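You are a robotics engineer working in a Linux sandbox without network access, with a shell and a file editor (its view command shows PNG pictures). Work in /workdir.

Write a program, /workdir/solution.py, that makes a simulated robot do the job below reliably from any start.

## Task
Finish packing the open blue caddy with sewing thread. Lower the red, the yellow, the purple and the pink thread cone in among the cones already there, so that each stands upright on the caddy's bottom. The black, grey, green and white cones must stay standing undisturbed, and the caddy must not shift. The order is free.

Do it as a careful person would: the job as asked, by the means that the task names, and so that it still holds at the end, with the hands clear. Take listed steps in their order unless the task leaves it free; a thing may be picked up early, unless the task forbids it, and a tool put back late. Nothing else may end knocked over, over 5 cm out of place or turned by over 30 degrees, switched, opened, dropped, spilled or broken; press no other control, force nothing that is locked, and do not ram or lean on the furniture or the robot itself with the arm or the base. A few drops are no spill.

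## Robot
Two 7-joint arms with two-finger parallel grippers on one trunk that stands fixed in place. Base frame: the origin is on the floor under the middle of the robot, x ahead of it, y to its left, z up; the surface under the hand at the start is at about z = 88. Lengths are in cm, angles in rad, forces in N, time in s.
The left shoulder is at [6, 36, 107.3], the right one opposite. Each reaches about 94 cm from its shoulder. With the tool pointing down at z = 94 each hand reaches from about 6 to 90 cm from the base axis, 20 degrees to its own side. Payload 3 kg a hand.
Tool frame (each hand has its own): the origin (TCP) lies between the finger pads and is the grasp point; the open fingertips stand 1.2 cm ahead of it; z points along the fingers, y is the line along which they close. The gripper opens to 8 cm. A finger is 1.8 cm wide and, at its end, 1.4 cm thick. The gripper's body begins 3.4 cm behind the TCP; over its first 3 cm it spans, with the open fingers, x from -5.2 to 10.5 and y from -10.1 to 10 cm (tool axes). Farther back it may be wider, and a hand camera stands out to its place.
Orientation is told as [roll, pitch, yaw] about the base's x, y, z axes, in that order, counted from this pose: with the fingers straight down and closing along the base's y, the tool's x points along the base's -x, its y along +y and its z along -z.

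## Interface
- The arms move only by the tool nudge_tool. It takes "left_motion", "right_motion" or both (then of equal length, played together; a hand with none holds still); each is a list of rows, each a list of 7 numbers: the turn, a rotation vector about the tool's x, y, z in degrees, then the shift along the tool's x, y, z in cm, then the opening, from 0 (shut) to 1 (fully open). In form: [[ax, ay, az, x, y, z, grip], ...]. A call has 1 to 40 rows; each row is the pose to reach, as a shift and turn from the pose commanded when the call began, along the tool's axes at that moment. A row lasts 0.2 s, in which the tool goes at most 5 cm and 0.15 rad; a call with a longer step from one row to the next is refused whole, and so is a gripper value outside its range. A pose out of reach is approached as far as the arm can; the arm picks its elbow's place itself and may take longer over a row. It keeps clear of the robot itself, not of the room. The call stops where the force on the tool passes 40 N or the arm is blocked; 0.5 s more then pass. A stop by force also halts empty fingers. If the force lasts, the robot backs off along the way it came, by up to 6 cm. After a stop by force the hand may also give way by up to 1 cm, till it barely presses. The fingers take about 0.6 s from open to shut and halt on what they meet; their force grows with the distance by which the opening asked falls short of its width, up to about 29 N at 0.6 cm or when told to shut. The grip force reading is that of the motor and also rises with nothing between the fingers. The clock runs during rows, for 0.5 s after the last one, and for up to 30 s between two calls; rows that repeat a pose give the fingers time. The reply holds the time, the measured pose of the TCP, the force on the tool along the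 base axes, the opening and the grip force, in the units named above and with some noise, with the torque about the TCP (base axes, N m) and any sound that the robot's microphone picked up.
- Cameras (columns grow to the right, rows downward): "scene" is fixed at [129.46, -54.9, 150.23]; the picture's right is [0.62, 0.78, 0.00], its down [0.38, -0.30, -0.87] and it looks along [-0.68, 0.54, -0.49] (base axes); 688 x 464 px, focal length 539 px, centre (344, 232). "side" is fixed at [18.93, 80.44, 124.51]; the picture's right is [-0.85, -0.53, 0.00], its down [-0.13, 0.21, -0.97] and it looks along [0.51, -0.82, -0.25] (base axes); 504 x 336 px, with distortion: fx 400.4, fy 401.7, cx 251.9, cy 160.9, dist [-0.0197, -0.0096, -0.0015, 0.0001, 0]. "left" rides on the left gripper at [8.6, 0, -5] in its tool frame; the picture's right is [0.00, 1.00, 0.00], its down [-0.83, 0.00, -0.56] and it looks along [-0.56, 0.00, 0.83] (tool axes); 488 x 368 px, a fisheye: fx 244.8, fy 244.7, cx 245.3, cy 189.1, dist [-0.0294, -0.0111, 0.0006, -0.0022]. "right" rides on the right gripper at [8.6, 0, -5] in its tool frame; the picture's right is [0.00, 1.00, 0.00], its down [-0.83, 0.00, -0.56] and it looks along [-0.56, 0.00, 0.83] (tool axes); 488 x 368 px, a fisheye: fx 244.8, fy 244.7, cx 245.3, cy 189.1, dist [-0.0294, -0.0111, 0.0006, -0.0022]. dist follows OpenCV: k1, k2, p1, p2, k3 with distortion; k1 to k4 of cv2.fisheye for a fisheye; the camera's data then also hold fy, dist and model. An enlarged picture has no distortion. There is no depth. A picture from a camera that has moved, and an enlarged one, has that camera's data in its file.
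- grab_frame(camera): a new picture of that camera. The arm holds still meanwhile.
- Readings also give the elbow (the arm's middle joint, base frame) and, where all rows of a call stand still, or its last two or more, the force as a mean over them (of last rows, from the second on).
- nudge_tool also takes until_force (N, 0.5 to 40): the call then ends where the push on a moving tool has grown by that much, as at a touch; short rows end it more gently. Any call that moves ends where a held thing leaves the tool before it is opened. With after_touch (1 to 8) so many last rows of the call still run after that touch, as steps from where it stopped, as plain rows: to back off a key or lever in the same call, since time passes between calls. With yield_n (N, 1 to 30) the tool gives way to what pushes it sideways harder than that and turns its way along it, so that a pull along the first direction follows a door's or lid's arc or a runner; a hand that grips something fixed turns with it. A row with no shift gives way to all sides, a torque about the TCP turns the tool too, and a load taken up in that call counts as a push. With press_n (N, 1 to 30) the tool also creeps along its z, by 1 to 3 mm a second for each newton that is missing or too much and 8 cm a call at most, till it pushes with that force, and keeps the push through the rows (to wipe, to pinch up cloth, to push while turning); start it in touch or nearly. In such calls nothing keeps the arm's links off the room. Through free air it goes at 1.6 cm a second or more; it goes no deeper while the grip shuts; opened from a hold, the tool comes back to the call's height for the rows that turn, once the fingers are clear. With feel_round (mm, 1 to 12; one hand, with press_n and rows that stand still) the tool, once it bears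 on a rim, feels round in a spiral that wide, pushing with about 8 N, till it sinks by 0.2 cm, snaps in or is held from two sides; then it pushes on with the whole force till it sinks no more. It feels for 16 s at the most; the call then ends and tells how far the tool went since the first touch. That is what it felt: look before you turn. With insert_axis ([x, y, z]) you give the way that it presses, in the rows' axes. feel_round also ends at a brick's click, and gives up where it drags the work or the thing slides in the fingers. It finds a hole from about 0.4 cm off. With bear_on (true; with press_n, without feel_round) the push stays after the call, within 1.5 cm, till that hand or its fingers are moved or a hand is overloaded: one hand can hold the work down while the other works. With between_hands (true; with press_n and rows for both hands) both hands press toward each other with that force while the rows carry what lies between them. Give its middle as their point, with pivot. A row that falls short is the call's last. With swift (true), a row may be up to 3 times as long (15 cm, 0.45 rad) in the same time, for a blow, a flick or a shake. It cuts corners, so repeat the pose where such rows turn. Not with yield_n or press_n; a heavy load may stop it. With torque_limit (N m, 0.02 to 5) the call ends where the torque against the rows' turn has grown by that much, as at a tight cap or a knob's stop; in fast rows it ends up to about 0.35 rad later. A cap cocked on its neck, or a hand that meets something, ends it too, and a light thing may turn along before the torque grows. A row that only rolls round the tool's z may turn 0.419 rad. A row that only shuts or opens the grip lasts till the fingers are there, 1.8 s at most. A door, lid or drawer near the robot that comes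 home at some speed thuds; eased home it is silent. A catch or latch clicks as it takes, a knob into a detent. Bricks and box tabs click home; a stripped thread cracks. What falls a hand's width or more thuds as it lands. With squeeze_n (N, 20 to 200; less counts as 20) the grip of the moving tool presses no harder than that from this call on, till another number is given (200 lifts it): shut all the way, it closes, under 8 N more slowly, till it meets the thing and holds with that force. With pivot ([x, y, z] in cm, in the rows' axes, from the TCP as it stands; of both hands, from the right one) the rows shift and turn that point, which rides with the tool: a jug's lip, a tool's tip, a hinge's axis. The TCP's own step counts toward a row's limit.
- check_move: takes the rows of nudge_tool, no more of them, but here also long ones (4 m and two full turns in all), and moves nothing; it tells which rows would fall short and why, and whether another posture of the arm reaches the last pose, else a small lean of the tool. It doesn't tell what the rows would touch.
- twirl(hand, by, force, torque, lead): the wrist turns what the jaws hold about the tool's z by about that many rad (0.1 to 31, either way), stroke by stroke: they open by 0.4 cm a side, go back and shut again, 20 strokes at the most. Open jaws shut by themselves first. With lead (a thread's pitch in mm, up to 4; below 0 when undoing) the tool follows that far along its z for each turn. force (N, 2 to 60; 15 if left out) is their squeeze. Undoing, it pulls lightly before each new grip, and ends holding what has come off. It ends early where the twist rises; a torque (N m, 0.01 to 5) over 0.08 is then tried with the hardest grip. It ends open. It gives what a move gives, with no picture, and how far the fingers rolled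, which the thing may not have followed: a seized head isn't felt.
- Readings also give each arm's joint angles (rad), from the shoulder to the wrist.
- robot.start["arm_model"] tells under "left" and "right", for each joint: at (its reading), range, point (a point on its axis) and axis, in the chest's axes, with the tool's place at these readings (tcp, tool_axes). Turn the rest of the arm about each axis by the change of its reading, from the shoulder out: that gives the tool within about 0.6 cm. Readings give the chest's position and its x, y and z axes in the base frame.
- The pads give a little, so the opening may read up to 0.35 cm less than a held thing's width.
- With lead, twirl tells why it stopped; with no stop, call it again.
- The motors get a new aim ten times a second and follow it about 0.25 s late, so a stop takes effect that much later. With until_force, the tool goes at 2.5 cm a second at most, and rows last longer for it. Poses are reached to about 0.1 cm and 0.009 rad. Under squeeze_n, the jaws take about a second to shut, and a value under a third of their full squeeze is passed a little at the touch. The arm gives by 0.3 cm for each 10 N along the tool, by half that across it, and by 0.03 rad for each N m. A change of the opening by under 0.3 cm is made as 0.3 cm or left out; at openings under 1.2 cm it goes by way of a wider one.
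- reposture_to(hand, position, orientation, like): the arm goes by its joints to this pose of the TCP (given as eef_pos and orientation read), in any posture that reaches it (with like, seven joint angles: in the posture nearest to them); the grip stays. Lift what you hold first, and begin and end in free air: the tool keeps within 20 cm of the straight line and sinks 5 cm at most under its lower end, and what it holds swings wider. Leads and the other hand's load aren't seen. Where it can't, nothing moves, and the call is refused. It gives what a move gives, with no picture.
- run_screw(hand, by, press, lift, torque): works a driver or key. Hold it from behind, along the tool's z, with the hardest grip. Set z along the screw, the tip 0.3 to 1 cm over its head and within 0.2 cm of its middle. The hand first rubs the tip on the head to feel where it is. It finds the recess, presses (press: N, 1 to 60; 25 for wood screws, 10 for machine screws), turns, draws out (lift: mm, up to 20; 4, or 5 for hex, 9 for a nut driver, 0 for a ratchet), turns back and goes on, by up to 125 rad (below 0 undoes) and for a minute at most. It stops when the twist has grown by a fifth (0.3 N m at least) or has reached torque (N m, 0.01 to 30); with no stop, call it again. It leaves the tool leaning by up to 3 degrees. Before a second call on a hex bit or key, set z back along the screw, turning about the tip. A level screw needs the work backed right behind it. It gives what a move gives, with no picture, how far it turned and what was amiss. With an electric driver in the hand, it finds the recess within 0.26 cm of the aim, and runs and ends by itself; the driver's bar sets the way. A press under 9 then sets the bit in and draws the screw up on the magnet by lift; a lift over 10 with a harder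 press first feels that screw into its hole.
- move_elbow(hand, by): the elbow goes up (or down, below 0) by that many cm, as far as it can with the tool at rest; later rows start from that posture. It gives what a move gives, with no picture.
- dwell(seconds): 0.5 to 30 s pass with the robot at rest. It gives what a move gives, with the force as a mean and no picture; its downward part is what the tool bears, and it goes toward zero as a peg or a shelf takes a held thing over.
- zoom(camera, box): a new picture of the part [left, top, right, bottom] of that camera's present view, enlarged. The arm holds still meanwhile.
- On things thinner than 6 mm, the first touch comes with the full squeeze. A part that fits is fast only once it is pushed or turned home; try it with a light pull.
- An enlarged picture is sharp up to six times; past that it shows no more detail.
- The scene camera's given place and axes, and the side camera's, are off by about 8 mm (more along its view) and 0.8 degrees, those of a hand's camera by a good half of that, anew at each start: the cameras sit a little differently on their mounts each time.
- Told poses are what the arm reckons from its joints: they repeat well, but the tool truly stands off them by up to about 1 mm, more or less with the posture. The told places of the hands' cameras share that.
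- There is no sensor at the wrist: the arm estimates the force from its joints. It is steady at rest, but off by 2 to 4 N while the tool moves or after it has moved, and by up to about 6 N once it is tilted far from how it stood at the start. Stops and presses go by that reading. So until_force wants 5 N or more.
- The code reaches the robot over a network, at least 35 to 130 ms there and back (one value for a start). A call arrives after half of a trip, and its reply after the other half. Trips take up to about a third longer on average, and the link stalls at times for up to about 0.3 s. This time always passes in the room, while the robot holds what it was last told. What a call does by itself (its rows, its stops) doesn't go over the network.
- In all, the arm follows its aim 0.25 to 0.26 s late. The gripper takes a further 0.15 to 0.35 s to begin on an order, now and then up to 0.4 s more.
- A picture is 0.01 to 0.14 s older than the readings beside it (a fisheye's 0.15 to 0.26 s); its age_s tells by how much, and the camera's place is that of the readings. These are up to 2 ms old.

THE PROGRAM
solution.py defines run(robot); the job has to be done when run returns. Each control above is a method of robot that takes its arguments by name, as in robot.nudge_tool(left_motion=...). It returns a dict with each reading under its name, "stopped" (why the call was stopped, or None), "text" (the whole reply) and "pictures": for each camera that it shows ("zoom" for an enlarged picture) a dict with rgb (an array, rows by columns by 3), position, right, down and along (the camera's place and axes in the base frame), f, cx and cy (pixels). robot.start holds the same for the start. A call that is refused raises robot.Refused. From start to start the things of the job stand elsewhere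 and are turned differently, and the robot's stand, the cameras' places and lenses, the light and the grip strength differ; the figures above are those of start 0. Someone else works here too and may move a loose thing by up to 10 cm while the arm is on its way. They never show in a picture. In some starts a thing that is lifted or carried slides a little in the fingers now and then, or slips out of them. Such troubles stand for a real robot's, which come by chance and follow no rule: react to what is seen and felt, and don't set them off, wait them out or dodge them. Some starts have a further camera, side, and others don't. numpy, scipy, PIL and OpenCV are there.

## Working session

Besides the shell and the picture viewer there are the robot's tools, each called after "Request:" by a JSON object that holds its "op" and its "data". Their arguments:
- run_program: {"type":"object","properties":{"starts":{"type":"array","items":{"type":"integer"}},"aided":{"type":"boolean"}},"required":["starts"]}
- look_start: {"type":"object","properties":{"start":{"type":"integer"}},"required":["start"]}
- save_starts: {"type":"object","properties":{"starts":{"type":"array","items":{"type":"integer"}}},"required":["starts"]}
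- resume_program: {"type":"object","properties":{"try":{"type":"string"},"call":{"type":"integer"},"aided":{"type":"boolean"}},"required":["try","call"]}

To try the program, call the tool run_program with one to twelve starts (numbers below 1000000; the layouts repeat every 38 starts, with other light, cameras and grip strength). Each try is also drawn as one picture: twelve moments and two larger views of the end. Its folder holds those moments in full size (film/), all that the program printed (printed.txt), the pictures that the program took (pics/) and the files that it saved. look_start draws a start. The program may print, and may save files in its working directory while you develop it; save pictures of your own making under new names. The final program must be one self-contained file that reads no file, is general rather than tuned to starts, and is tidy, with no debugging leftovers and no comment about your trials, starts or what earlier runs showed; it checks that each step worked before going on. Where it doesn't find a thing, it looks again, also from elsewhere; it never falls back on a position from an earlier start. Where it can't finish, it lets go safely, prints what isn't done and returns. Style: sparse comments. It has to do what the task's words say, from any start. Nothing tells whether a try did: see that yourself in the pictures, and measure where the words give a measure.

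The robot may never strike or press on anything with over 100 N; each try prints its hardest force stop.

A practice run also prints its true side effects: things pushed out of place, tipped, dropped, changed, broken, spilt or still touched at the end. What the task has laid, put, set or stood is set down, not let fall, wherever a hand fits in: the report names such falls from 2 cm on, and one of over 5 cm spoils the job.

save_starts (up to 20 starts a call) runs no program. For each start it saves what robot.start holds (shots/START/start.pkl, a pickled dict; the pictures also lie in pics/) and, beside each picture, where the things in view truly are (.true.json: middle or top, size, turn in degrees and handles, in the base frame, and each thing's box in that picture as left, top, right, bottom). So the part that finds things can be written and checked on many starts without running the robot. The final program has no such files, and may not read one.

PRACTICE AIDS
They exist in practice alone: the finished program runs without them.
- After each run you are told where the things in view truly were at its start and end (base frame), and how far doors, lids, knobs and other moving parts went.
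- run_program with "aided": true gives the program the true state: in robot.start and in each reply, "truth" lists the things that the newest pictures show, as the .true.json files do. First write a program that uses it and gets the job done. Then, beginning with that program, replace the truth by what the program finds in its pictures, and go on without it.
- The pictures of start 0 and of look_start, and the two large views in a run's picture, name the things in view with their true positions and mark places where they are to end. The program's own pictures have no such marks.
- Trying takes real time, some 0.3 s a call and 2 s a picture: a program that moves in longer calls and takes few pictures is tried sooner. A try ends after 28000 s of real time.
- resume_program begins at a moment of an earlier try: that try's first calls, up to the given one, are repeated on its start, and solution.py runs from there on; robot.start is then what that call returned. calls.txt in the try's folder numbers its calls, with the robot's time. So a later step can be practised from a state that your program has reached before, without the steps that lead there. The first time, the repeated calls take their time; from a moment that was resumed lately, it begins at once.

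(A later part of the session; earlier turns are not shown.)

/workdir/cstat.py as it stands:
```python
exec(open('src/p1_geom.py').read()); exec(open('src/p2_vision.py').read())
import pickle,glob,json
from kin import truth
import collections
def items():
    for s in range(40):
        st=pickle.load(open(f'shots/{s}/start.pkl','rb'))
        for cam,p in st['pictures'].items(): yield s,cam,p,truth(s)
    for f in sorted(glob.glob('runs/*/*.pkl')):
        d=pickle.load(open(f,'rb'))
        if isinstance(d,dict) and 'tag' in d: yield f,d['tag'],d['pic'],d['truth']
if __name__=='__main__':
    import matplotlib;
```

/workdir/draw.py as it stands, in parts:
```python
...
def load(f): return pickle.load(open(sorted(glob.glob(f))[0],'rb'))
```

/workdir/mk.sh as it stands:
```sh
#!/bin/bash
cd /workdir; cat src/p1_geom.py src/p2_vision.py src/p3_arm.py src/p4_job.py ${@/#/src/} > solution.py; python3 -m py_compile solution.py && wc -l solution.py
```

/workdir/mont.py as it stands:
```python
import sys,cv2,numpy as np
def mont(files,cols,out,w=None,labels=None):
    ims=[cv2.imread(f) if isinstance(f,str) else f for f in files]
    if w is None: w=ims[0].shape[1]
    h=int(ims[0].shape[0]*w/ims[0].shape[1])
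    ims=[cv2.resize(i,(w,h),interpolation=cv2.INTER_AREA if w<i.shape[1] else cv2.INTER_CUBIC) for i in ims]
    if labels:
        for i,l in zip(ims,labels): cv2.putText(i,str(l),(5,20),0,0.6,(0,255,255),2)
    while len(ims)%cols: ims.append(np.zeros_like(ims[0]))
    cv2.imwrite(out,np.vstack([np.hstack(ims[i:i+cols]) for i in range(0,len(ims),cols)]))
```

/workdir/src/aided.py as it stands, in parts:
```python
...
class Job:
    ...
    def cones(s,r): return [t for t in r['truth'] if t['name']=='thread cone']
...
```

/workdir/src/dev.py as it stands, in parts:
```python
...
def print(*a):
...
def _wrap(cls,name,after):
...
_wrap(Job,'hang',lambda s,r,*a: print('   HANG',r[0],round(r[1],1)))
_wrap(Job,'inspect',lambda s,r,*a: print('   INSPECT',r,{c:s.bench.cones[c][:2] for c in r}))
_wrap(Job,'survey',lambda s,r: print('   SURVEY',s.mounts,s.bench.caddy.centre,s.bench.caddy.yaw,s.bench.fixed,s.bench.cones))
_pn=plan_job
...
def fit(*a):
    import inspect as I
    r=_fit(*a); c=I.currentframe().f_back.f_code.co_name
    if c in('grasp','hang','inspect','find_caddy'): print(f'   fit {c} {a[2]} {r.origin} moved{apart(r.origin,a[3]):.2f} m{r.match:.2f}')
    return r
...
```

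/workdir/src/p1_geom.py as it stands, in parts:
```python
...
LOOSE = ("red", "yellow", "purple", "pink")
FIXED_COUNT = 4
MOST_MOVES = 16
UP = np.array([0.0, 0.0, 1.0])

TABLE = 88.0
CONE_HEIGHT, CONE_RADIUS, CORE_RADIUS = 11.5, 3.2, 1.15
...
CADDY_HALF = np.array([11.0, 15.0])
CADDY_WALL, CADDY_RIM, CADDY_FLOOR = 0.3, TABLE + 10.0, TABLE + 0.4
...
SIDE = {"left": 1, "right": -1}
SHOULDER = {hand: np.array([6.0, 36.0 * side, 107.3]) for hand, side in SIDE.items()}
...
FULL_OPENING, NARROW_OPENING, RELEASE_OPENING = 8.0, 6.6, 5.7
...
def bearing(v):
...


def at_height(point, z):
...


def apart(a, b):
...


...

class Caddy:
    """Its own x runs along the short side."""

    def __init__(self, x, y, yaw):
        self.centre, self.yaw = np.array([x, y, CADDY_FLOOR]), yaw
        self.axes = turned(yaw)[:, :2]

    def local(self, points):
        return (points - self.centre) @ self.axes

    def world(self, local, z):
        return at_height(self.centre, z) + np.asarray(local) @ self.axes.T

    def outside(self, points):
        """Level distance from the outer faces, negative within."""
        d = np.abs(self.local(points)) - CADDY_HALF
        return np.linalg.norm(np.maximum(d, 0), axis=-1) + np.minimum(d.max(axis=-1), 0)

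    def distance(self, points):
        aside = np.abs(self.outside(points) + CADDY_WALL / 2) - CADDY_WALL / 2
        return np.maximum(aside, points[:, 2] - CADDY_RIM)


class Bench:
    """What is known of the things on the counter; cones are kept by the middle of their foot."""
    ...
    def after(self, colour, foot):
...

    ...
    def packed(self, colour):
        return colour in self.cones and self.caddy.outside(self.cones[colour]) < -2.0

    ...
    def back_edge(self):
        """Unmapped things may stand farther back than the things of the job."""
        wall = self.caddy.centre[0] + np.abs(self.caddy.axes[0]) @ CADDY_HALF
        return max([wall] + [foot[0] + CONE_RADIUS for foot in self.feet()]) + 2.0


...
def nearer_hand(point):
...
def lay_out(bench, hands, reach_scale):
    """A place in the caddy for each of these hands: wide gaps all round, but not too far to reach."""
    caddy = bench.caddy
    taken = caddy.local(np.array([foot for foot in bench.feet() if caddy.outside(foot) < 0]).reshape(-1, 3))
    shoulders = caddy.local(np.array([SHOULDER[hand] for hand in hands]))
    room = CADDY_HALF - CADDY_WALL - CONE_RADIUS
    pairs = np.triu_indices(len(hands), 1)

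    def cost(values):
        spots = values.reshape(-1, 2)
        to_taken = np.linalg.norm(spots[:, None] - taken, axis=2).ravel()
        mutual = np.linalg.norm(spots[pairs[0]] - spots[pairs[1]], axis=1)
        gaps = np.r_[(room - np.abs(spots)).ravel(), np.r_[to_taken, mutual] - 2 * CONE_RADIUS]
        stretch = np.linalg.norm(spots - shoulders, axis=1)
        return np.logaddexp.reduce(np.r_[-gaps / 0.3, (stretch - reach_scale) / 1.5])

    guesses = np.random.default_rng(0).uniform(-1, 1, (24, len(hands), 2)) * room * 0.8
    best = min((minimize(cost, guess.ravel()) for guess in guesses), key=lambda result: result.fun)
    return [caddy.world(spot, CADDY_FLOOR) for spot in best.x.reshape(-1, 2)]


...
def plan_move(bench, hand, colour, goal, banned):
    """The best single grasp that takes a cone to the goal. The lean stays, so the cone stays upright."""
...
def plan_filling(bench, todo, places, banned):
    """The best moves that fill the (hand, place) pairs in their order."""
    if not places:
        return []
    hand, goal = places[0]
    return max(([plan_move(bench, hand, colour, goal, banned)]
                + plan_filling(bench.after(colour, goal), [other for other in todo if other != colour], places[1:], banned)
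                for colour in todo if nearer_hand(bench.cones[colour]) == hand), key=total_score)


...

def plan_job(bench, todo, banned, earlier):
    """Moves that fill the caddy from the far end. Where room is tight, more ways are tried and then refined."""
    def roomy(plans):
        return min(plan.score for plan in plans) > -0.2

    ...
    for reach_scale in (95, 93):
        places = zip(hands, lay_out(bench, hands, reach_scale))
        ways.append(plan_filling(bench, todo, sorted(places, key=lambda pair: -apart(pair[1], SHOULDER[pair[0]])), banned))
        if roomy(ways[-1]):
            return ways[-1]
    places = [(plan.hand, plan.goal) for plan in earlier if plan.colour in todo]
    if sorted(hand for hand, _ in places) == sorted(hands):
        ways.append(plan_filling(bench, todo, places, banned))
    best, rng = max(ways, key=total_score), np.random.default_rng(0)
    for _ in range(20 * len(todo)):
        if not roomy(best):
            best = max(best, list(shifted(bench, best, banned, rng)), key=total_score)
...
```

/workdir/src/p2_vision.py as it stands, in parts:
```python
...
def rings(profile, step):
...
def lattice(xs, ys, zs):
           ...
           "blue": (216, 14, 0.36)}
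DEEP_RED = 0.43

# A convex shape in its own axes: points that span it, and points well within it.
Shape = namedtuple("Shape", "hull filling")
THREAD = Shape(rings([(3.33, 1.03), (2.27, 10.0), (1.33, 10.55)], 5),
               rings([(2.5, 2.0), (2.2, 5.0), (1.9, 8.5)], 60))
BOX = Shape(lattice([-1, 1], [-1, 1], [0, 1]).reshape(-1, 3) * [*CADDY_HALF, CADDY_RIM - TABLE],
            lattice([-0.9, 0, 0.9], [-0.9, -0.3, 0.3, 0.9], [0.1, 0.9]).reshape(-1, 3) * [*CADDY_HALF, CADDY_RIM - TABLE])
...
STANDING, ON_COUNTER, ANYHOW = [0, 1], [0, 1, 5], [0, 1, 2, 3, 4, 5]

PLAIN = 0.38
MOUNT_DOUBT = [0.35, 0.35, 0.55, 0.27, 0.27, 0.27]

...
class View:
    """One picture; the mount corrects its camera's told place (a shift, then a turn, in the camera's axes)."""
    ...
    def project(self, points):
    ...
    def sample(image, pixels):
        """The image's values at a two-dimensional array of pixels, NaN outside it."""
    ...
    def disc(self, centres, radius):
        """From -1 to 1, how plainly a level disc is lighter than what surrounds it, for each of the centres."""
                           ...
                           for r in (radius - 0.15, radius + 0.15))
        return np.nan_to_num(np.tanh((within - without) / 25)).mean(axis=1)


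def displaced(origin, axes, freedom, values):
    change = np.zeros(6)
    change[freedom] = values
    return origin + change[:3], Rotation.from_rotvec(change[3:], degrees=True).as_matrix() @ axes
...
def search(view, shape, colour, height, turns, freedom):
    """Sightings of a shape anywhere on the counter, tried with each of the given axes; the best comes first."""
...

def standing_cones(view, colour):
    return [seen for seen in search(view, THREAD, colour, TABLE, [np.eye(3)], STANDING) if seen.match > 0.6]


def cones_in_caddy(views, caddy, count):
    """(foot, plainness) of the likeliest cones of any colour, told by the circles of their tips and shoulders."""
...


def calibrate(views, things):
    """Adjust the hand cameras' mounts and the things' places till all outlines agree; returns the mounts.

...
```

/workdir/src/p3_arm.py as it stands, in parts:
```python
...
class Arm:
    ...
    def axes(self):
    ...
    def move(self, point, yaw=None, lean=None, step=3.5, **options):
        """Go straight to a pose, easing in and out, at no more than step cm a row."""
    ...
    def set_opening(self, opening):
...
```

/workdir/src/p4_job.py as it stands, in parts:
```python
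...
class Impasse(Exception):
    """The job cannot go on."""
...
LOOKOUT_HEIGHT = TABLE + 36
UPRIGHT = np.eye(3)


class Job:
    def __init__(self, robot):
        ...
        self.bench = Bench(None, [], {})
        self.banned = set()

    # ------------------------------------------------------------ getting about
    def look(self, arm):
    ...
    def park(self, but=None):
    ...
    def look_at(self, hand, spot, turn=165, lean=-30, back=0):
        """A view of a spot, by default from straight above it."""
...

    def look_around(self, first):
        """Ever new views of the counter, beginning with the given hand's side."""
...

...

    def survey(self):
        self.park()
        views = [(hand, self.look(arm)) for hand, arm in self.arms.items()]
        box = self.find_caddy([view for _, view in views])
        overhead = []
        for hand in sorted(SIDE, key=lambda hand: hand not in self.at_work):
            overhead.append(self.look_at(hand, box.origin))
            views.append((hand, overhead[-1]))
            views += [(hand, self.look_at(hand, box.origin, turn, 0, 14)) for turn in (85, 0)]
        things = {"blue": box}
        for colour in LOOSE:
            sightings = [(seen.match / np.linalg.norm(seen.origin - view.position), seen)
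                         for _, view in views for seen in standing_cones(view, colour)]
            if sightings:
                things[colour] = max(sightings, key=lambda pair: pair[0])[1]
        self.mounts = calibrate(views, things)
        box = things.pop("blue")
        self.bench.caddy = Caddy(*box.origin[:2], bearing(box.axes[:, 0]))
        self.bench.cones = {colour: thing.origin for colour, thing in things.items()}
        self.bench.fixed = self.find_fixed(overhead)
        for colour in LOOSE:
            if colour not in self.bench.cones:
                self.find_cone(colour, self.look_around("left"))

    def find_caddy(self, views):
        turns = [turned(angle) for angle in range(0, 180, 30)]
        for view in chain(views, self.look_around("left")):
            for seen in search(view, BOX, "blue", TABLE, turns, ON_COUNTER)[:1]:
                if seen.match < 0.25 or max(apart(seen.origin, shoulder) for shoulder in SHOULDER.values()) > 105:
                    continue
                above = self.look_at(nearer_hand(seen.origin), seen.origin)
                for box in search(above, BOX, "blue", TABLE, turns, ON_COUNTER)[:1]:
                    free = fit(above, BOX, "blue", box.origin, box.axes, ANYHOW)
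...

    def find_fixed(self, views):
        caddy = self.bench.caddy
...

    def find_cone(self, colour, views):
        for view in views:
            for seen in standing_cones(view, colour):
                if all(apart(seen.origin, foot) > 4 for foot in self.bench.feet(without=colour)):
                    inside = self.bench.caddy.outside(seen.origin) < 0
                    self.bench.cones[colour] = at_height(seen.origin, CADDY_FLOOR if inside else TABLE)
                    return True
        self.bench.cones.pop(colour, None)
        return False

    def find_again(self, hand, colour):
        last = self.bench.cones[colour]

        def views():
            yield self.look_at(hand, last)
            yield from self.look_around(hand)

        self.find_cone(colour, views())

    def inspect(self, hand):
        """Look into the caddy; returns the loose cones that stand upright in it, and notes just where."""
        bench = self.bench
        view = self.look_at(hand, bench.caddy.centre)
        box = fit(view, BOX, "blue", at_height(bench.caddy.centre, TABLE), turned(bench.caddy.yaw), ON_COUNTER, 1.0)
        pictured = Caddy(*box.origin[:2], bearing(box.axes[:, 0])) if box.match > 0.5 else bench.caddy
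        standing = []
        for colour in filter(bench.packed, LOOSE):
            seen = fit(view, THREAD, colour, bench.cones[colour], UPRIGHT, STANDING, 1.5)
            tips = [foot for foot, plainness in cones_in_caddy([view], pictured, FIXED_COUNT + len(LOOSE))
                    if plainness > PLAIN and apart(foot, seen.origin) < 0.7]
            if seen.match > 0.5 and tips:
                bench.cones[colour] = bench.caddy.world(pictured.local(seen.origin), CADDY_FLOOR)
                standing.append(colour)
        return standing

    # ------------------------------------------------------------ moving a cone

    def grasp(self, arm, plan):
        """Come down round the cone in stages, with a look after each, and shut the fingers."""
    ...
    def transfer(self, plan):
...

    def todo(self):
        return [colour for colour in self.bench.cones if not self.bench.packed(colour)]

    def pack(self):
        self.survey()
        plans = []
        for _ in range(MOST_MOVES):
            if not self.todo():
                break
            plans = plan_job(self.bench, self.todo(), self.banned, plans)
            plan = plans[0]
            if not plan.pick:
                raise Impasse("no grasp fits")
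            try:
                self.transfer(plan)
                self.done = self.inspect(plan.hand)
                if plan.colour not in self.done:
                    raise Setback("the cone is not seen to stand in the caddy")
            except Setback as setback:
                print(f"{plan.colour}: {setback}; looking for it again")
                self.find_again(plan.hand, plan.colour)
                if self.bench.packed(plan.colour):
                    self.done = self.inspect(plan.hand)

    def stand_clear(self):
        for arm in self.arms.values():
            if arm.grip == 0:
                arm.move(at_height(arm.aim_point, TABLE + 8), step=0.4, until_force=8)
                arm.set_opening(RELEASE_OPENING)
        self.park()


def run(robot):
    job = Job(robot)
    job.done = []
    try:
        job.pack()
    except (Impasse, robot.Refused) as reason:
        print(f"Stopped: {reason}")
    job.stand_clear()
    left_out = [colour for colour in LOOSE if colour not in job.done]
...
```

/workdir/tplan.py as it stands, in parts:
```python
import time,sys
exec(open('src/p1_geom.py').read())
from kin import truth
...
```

View /workdir/v/a.png

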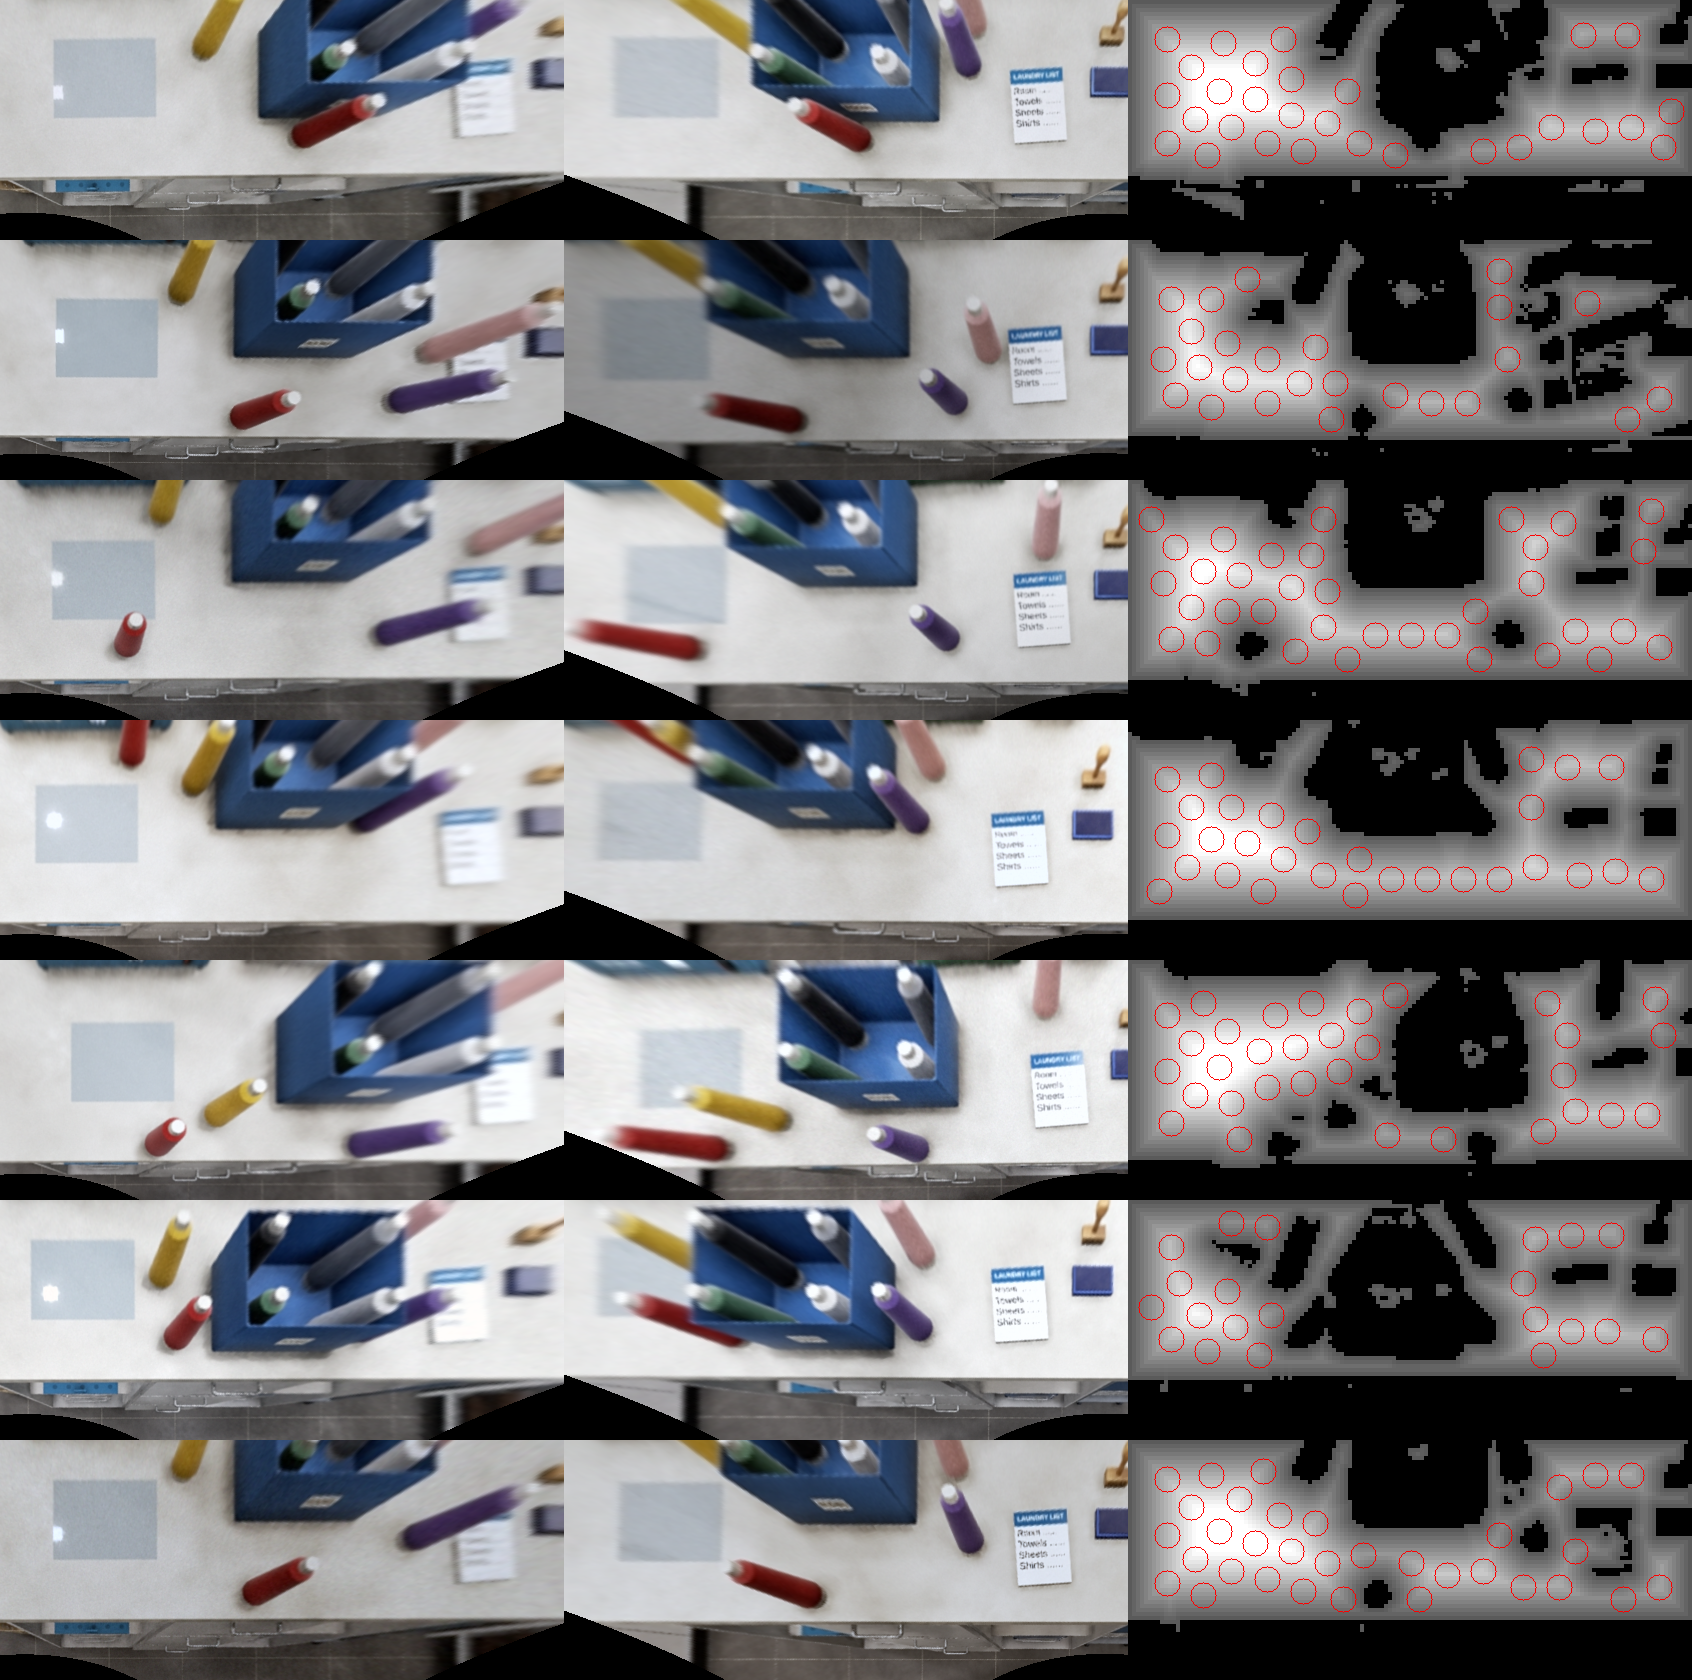

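```bash
cd /workdir && cp -r src src_v1 && python3 - <<'E'
import re
def sub(f,a,b):
    s=open(f).read(); assert s.count(a)==1,(f,a,s.count(a)); open(f,'w').write(s.replace(a,b))
g='src/p1_geom.py'; v='src/p2_vision.py'; j='src/p4_job.py'
sub(g,'''UP = np.array([0.0, 0.0, 1.0])
''','''UP, UPRIGHT = np.array([0.0, 0.0, 1.0]), np.eye(3)
''')
sub(g,'''def plan_job(bench, todo, banned, earlier):
    """Moves that fill the caddy from the far end. Where room is tight, more ways are tried and then refined."""
''','''def plan_relay(bench, plan, spots, banned):
    """For a plan that no single grasp can carry out: a move to a bare spot from which one can, or None."""
    for spot in spots:
        if plan_move(bench.after(plan.colour, spot), nearer_hand(spot), plan.colour, plan.goal, banned).pick:
            relay = plan_move(bench, plan.hand, plan.colour, spot, banned)
            if relay.pick:
                return relay
    return None


def plan_job(bench, todo, spots, banned, earlier):
    """Moves that fill the caddy from the far end. Where room is tight, more ways are tried and then refined."""
''')
sub(g,'''        places = zip(hands, lay_out(bench, hands, reach_scale))
        ways.append(plan_filling(bench, todo, sorted(places, key=lambda pair: -apart(pair[1], SHOULDER[pair[0]])), banned))
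''','''        places = sorted(zip(hands, lay_out(bench, hands, reach_scale)),
                        key=lambda pair: -apart(pair[1], SHOULDER[pair[0]]))
        ways.append(plan_filling(bench, todo, places, banned))
''')
sub(g,'''if plan.colour in todo]
''','''if plan.colour in todo and bench.caddy.holds(plan.goal)]
''')
sub(g,'''    for _ in range(20 * len(todo)):
''','''    for plan in best:
        relay = None if plan.pick else plan_relay(bench, plan, spots, banned)
        if relay:
            return [relay]
    for _ in range(20 * len(todo)):
''')
sub(g,'''    def distance(self, points):
''','''    def holds(self, foot):
        return self.outside(foot) < 0

    def distance(self, points):
''')
sub(g,"self.caddy.outside(self.cones[colour]) < -2.0","self.caddy.holds(self.cones[colour])")
sub(g,"if caddy.outside(foot) < 0]).reshape(-1, 3))","if caddy.holds(foot)]).reshape(-1, 3))")
sub(g,'''    hand, goal = places[0]
    return max(([plan_move(bench, hand, colour, goal, banned)]
                + plan_filling(bench.after(colour, goal), [other for other in todo if other != colour], places[1:], banned)
''','''    (hand, goal), *later = places
    return max(([plan_move(bench, hand, colour, goal, banned)]
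                + plan_filling(bench.after(colour, goal), [other for other in todo if other != colour], later, banned)
''')
sub(v,'''DEEP_RED = 0.43
''','''DEEP_RED = 0.43
# How the shoulders of the cones look in the caddy, whose blue light falsifies the colour of their sides.
SHOULDER_TINTS = {"red": (1, 0.35, 0.35), "yellow": (1, 0.87, 0.37), "purple": (0.71, 0.57, 1), "pink": (1, 0.86, 0.87),
                  "green": (0.73, 1, 0.82), "black to white": (0.96, 0.96, 1)}
''')
sub(v,'''        return np.nan_to_num(np.tanh((within - without) / 25)).mean(axis=1)
''','''        return np.nan_to_num(np.tanh((within - without) / 25)).mean(axis=1)

    def shoulder_colour(self, foot):
        seen = np.nanmedian(self.sample(self.rgb, self.project(foot + rings([(1.8, 10.3)], 20))[None])[0], axis=0)
        return min(SHOULDER_TINTS, key=lambda colour: np.linalg.norm(seen / seen.max() - SHOULDER_TINTS[colour]))
''')
s=open(v).read()
a=s.index('def cones_in_caddy'); b=s.index('def calibrate')
s=s[:a]+'''def cones_in_caddy(view, caddy):
    """(colour, foot) of the cones that stand upright in the caddy, told by the circles of their tips and shoulders."""
    room = CADDY_HALF - CONE_RADIUS + 0.4
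    spots = lattice(np.arange(-room[0], room[0], 0.15), np.arange(-room[1], room[1], 0.15), [0]).reshape(-1, 3)
    feet = caddy.world(spots[:, :2], CADDY_FLOOR)
    plainness = (view.disc(feet + CONE_HEIGHT * UP, CORE_RADIUS) + view.disc(feet + 10.0 * UP, 2.27)) / 2
    found = []
    while plainness.max() > 0.38:
        foot = feet[plainness.argmax()]
        found.append((view.shoulder_colour(foot), foot))
        plainness[np.linalg.norm(feet - foot, axis=1) < 5.5] = -1
    return found


def bare_spots(view, hand):
    """Places on the hand's side of the counter with only its even, colourless top near them; the roomiest first."""
    places = lattice(range(44, 88), SIDE[hand] * np.arange(-10, 56), [TABLE])[:, :, 0]
    _, s, v = cv2.split(np.nan_to_num(view.sample(view.hsv, view.project(places))))
    bare = (ndimage.morphological_gradient(v, size=3) < 0.1 * v) & (s < 0.07) & (v > 0.45 * np.percentile(v, 90))
    room = ndimage.distance_transform_edt(np.pad(bare, 1))[1:-1, 1:-1]
    spots = []
    while room.max() > 4.5:
        spots.append(places.reshape(-1, 3)[room.argmax()])
        room[np.linalg.norm(places - spots[-1], axis=2) < 9] = 0
    return spots


'''+s[b:]
s=s.replace('PLAIN = 0.38\n','').replace('[np.eye(3)]','[UPRIGHT]')
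open(v,'w').write(s)
E
cat > t5.py <<'E'
from draw import *
ims=[]
for run in sorted(glob.glob('runs/010*'))+['runs/009_start32']:
    V=[View(d['pic']) for d in (load(run+'/001*'),load(run+'/002*'))]
    top=[np.nan_to_num(v.sample(v.rgb,v.project(lattice(np.arange(40,100,.25),np.arange(-70,70,.25),[TABLE])[:,:,0])))[...,::-1].clip(0,255).astype(np.uint8) for v in V]
    m=np.hstack([top[1][:,:280],top[0][:,280:]]).copy()
    for v,h in zip(V,SIDE):
        for n,s in enumerate(bare_spots(v,h)):
            p=(int(s[1]+70)*4,int(s[0]-40)*4); cv2.circle(m,p,13,(0,0,255) if n else (0,200,0),1)
    ims.append(m[::-1,::-1])
mont(ims,3,'v/a.png')
E
python3 t5.py
```

```text
(no output)
```

View /workdir/v/a.png

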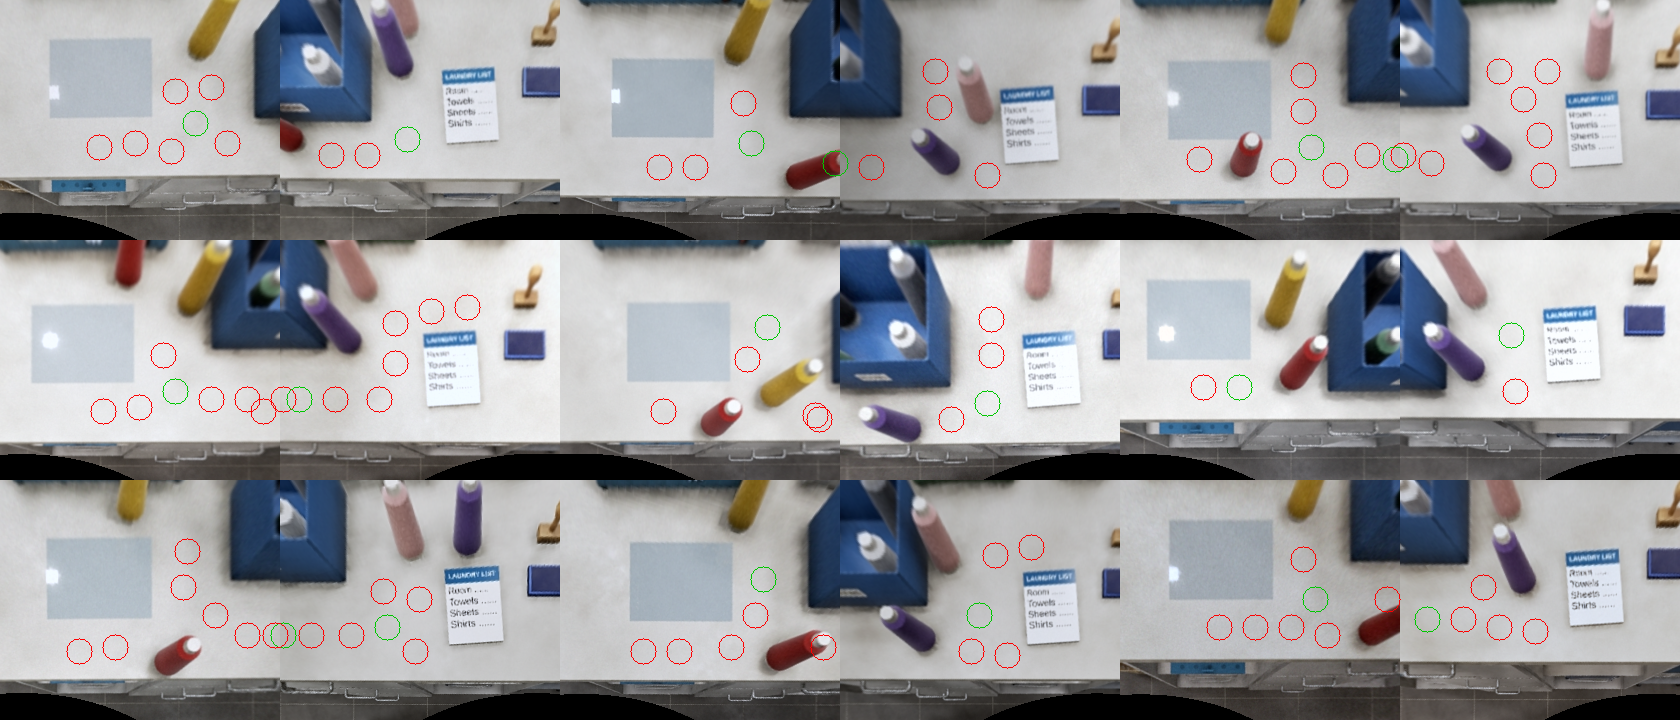

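```bash
cd /workdir && python3 - <<'E'
def sub(f,a,b):
    s=open(f).read(); assert s.count(a)==1,(f,a,s.count(a)); open(f,'w').write(s.replace(a,b))
def between(f,a,b,new):
    s=open(f).read(); i=s.index(a); k=s.index(b,i) if b else len(s); open(f,'w').write(s[:i]+new+s[k:])
g='src/p1_geom.py'; v='src/p2_vision.py'; j='src/p4_job.py'
between(g,'def plan_relay','def plan_job','''def plan_relay(bench, plan, spots, banned):
    """For a plan that no single grasp can carry out: a move to a bare spot from which one can, or None."""
    ways = [[plan_move(bench, plan.hand, plan.colour, spot, banned),
             plan_move(bench.after(plan.colour, spot), nearer_hand(spot), plan.colour, plan.goal, banned)]
            for spot in spots]
    return max((way for way in ways if way[0].pick and way[1].pick), key=total_score, default=[None])[0]


''')
sub(j,'UPRIGHT = np.eye(3)\n','')
sub(j,'''        self.banned = set()
''','''        self.spots, self.banned = [], set()
        self.seen_packed, self.undisturbed = [], True
''')
between(j,'    def survey(self):','    def find_caddy','''    def survey(self):
        """Map the counter and learn how the hands' cameras sit on their mounts."""
        self.park()
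        views = [(hand, self.look(arm)) for hand, arm in self.arms.items()]
        self.spots = [spot for hand, view in views for spot in bare_spots(view, hand)]
        box = self.find_caddy([view for _, view in views])
        overhead = []
        for hand in sorted(SIDE, key=lambda hand: hand not in self.at_work):
            overhead.append(self.look_at(hand, box.origin))
            views.append((hand, overhead[-1]))
            views += [(hand, self.look_at(hand, box.origin, turn, 0, 14)) for turn in (85, 0)]
        things, rough = {"blue": box}, Caddy(box)
        for colour in LOOSE:
            sightings = [(seen.match / np.linalg.norm(seen.origin - view.position), seen)
                         for _, view in views for seen in standing_cones(view, colour, rough)]
            if sightings:
                things[colour] = max(sightings, key=lambda pair: pair[0])[1]
        self.mounts = calibrate(views, things)
        self.bench = Bench(Caddy(things.pop("blue")), [], {colour: seen.origin for colour, seen in things.items()})
        for view in chain(overhead, self.look_into_caddy()):
            contents = self.contents(view)
            self.bench.fixed = [foot for colour, foot in contents if colour not in LOOSE]
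            if len(self.bench.fixed) == FIXED_COUNT:
                break
        else:
            raise Impasse("the cones that belong in the caddy are not all seen standing")
        self.note(contents)
        for colour in LOOSE:
            if colour not in self.bench.cones:
                self.find_cone(colour, self.look_around("left"))

''')
between(j,'    def find_fixed','    # ------------------------------------------------------------ moving a cone','''    def find_cone(self, colour, views):
        for view in views:
            for seen in standing_cones(view, colour, self.bench.caddy):
                if all(apart(seen.origin, foot) > 4 for foot in self.bench.feet(without=colour)):
                    self.bench.cones[colour] = seen.origin
                    return True
        return False

    def contents(self, view):
        """The cones in the caddy. Placing them by its rim in the same picture cancels the camera's error."""
        caddy = self.bench.caddy
        box = fit(view, BOX, "blue", at_height(caddy.centre, TABLE), caddy.axes, ON_COUNTER, 1.0)
        pictured = Caddy(box) if box.match > 0.5 else caddy
        return [(colour, caddy.world(pictured.local(foot))) for colour, foot in cones_in_caddy(view, pictured)]

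    def note(self, contents):
        packed = {colour: foot for colour, foot in contents if colour in LOOSE}
        self.bench.cones.update(packed)
        self.seen_packed = list(packed)
        self.undisturbed = all(any(apart(foot, seen) < 1 for _, seen in contents) for foot in self.bench.fixed)

    def inspect(self, hand, expected):
        """Look into the caddy, from more sides if need be, for the expected cones and those known to be there."""
        expected = {*expected, *filter(self.bench.packed, LOOSE)}
        for view in self.look_into_caddy(hand):
            self.note(self.contents(view))
            if self.undisturbed and expected <= set(self.seen_packed):
                break

    def trace(self, hand, colour):
        """See where a cone has got to: first where it should be, then everywhere."""
        last = self.bench.cones.pop(colour)
        if self.bench.caddy.holds(last) or not self.find_cone(colour, [self.look_at(hand, last)]):
            self.inspect(hand, [colour])
        if colour not in self.bench.cones:
            self.find_cone(colour, self.look_around(hand))

''')
sub(j,'''    def look_around(self, first):''','''    def look_into_caddy(self, first="left"):
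        for hand in sorted(SIDE, key=lambda hand: hand != first):
            yield self.look_at(hand, self.bench.caddy.centre)
            yield self.look_at(hand, self.bench.caddy.centre, 140, -25, 3)

    def look_around(self, first):''')
between(j,'    def todo(self):',None,'''    def pack(self):
        self.survey()
        plans = []
        for _ in range(MOST_MOVES):
            todo = [colour for colour in self.bench.cones if not self.bench.packed(colour)]
            if not todo:
                break
            plans = plan_job(self.bench, todo, self.spots, self.banned, plans)
            plan = next((plan for plan in plans if plan.pick), None)
            if not plan:
                raise Impasse("no grasp fits")
            try:
                self.transfer(plan)
            except Setback as setback:
                print(f"{plan.colour}: {setback}; looking for it again")
            self.trace(plan.hand, plan.colour)

    def stand_clear(self):
        for arm in self.arms.values():
            if arm.grip == 0:
                arm.move(at_height(arm.aim_point, TABLE + 8), step=0.4, until_force=8)
                arm.set_opening(RELEASE_OPENING)
        self.park()


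def run(robot):
    job = Job(robot)
    for step in (job.pack, job.stand_clear):
        try:
            step()
        except (Impasse, robot.Refused) as reason:
            print(f"Stopped: {reason}")
    left_out = [colour for colour in LOOSE if colour not in job.seen_packed]
    print(f"Not packed: {', '.join(left_out)}" if left_out else "All four cones stand in the caddy.")
    if not job.undisturbed:
        print("One of the cones that were in the caddy is no longer seen in its place.")
''')
between(g,'class Caddy:','    def outside','''class Caddy:
    """Made from a sighting; its own x runs along the short side."""

    def __init__(self, seen):
        self.centre, self.axes = at_height(seen.origin, CADDY_FLOOR), seen.axes

    def local(self, points):
        return (points - self.centre) @ self.axes[:, :2]

    def world(self, local):
        return self.centre + local @ self.axes[:, :2].T

''')
sub(g,'np.abs(self.caddy.axes[0]) @','np.abs(self.caddy.axes[0, :2]) @')
sub(g,'caddy.world(spot, CADDY_FLOOR)','caddy.world(spot)')
sub(v,'caddy.world(spots[:, :2], CADDY_FLOOR)','caddy.world(spots[:, :2])')
between(v,'def standing_cones','def cones_in_caddy','''def standing_cones(view, colour, caddy):
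    return [seen for seen in search(view, THREAD, colour, TABLE, [UPRIGHT], STANDING)
            if seen.match > 0.6 and caddy.outside(seen.origin) > 1.5]


''')
d='src/dev.py'
sub(d,"_wrap(Job,'inspect',lambda s,r,*a: print('   INSPECT',r,{c:s.bench.cones[c][:2] for c in r}))","_wrap(Job,'note',lambda s,r,c: print('   INSPECT',s.undisturbed,[(a,b[:2]) for a,b in c]))")
sub(d,"s.bench.caddy.yaw,","bearing(s.bench.caddy.axes[:,0]),")
sub(d,"'inspect','find_caddy'","'contents','find_caddy'")
E
./mk.sh dev.py
```

```text
964 solution.py
```

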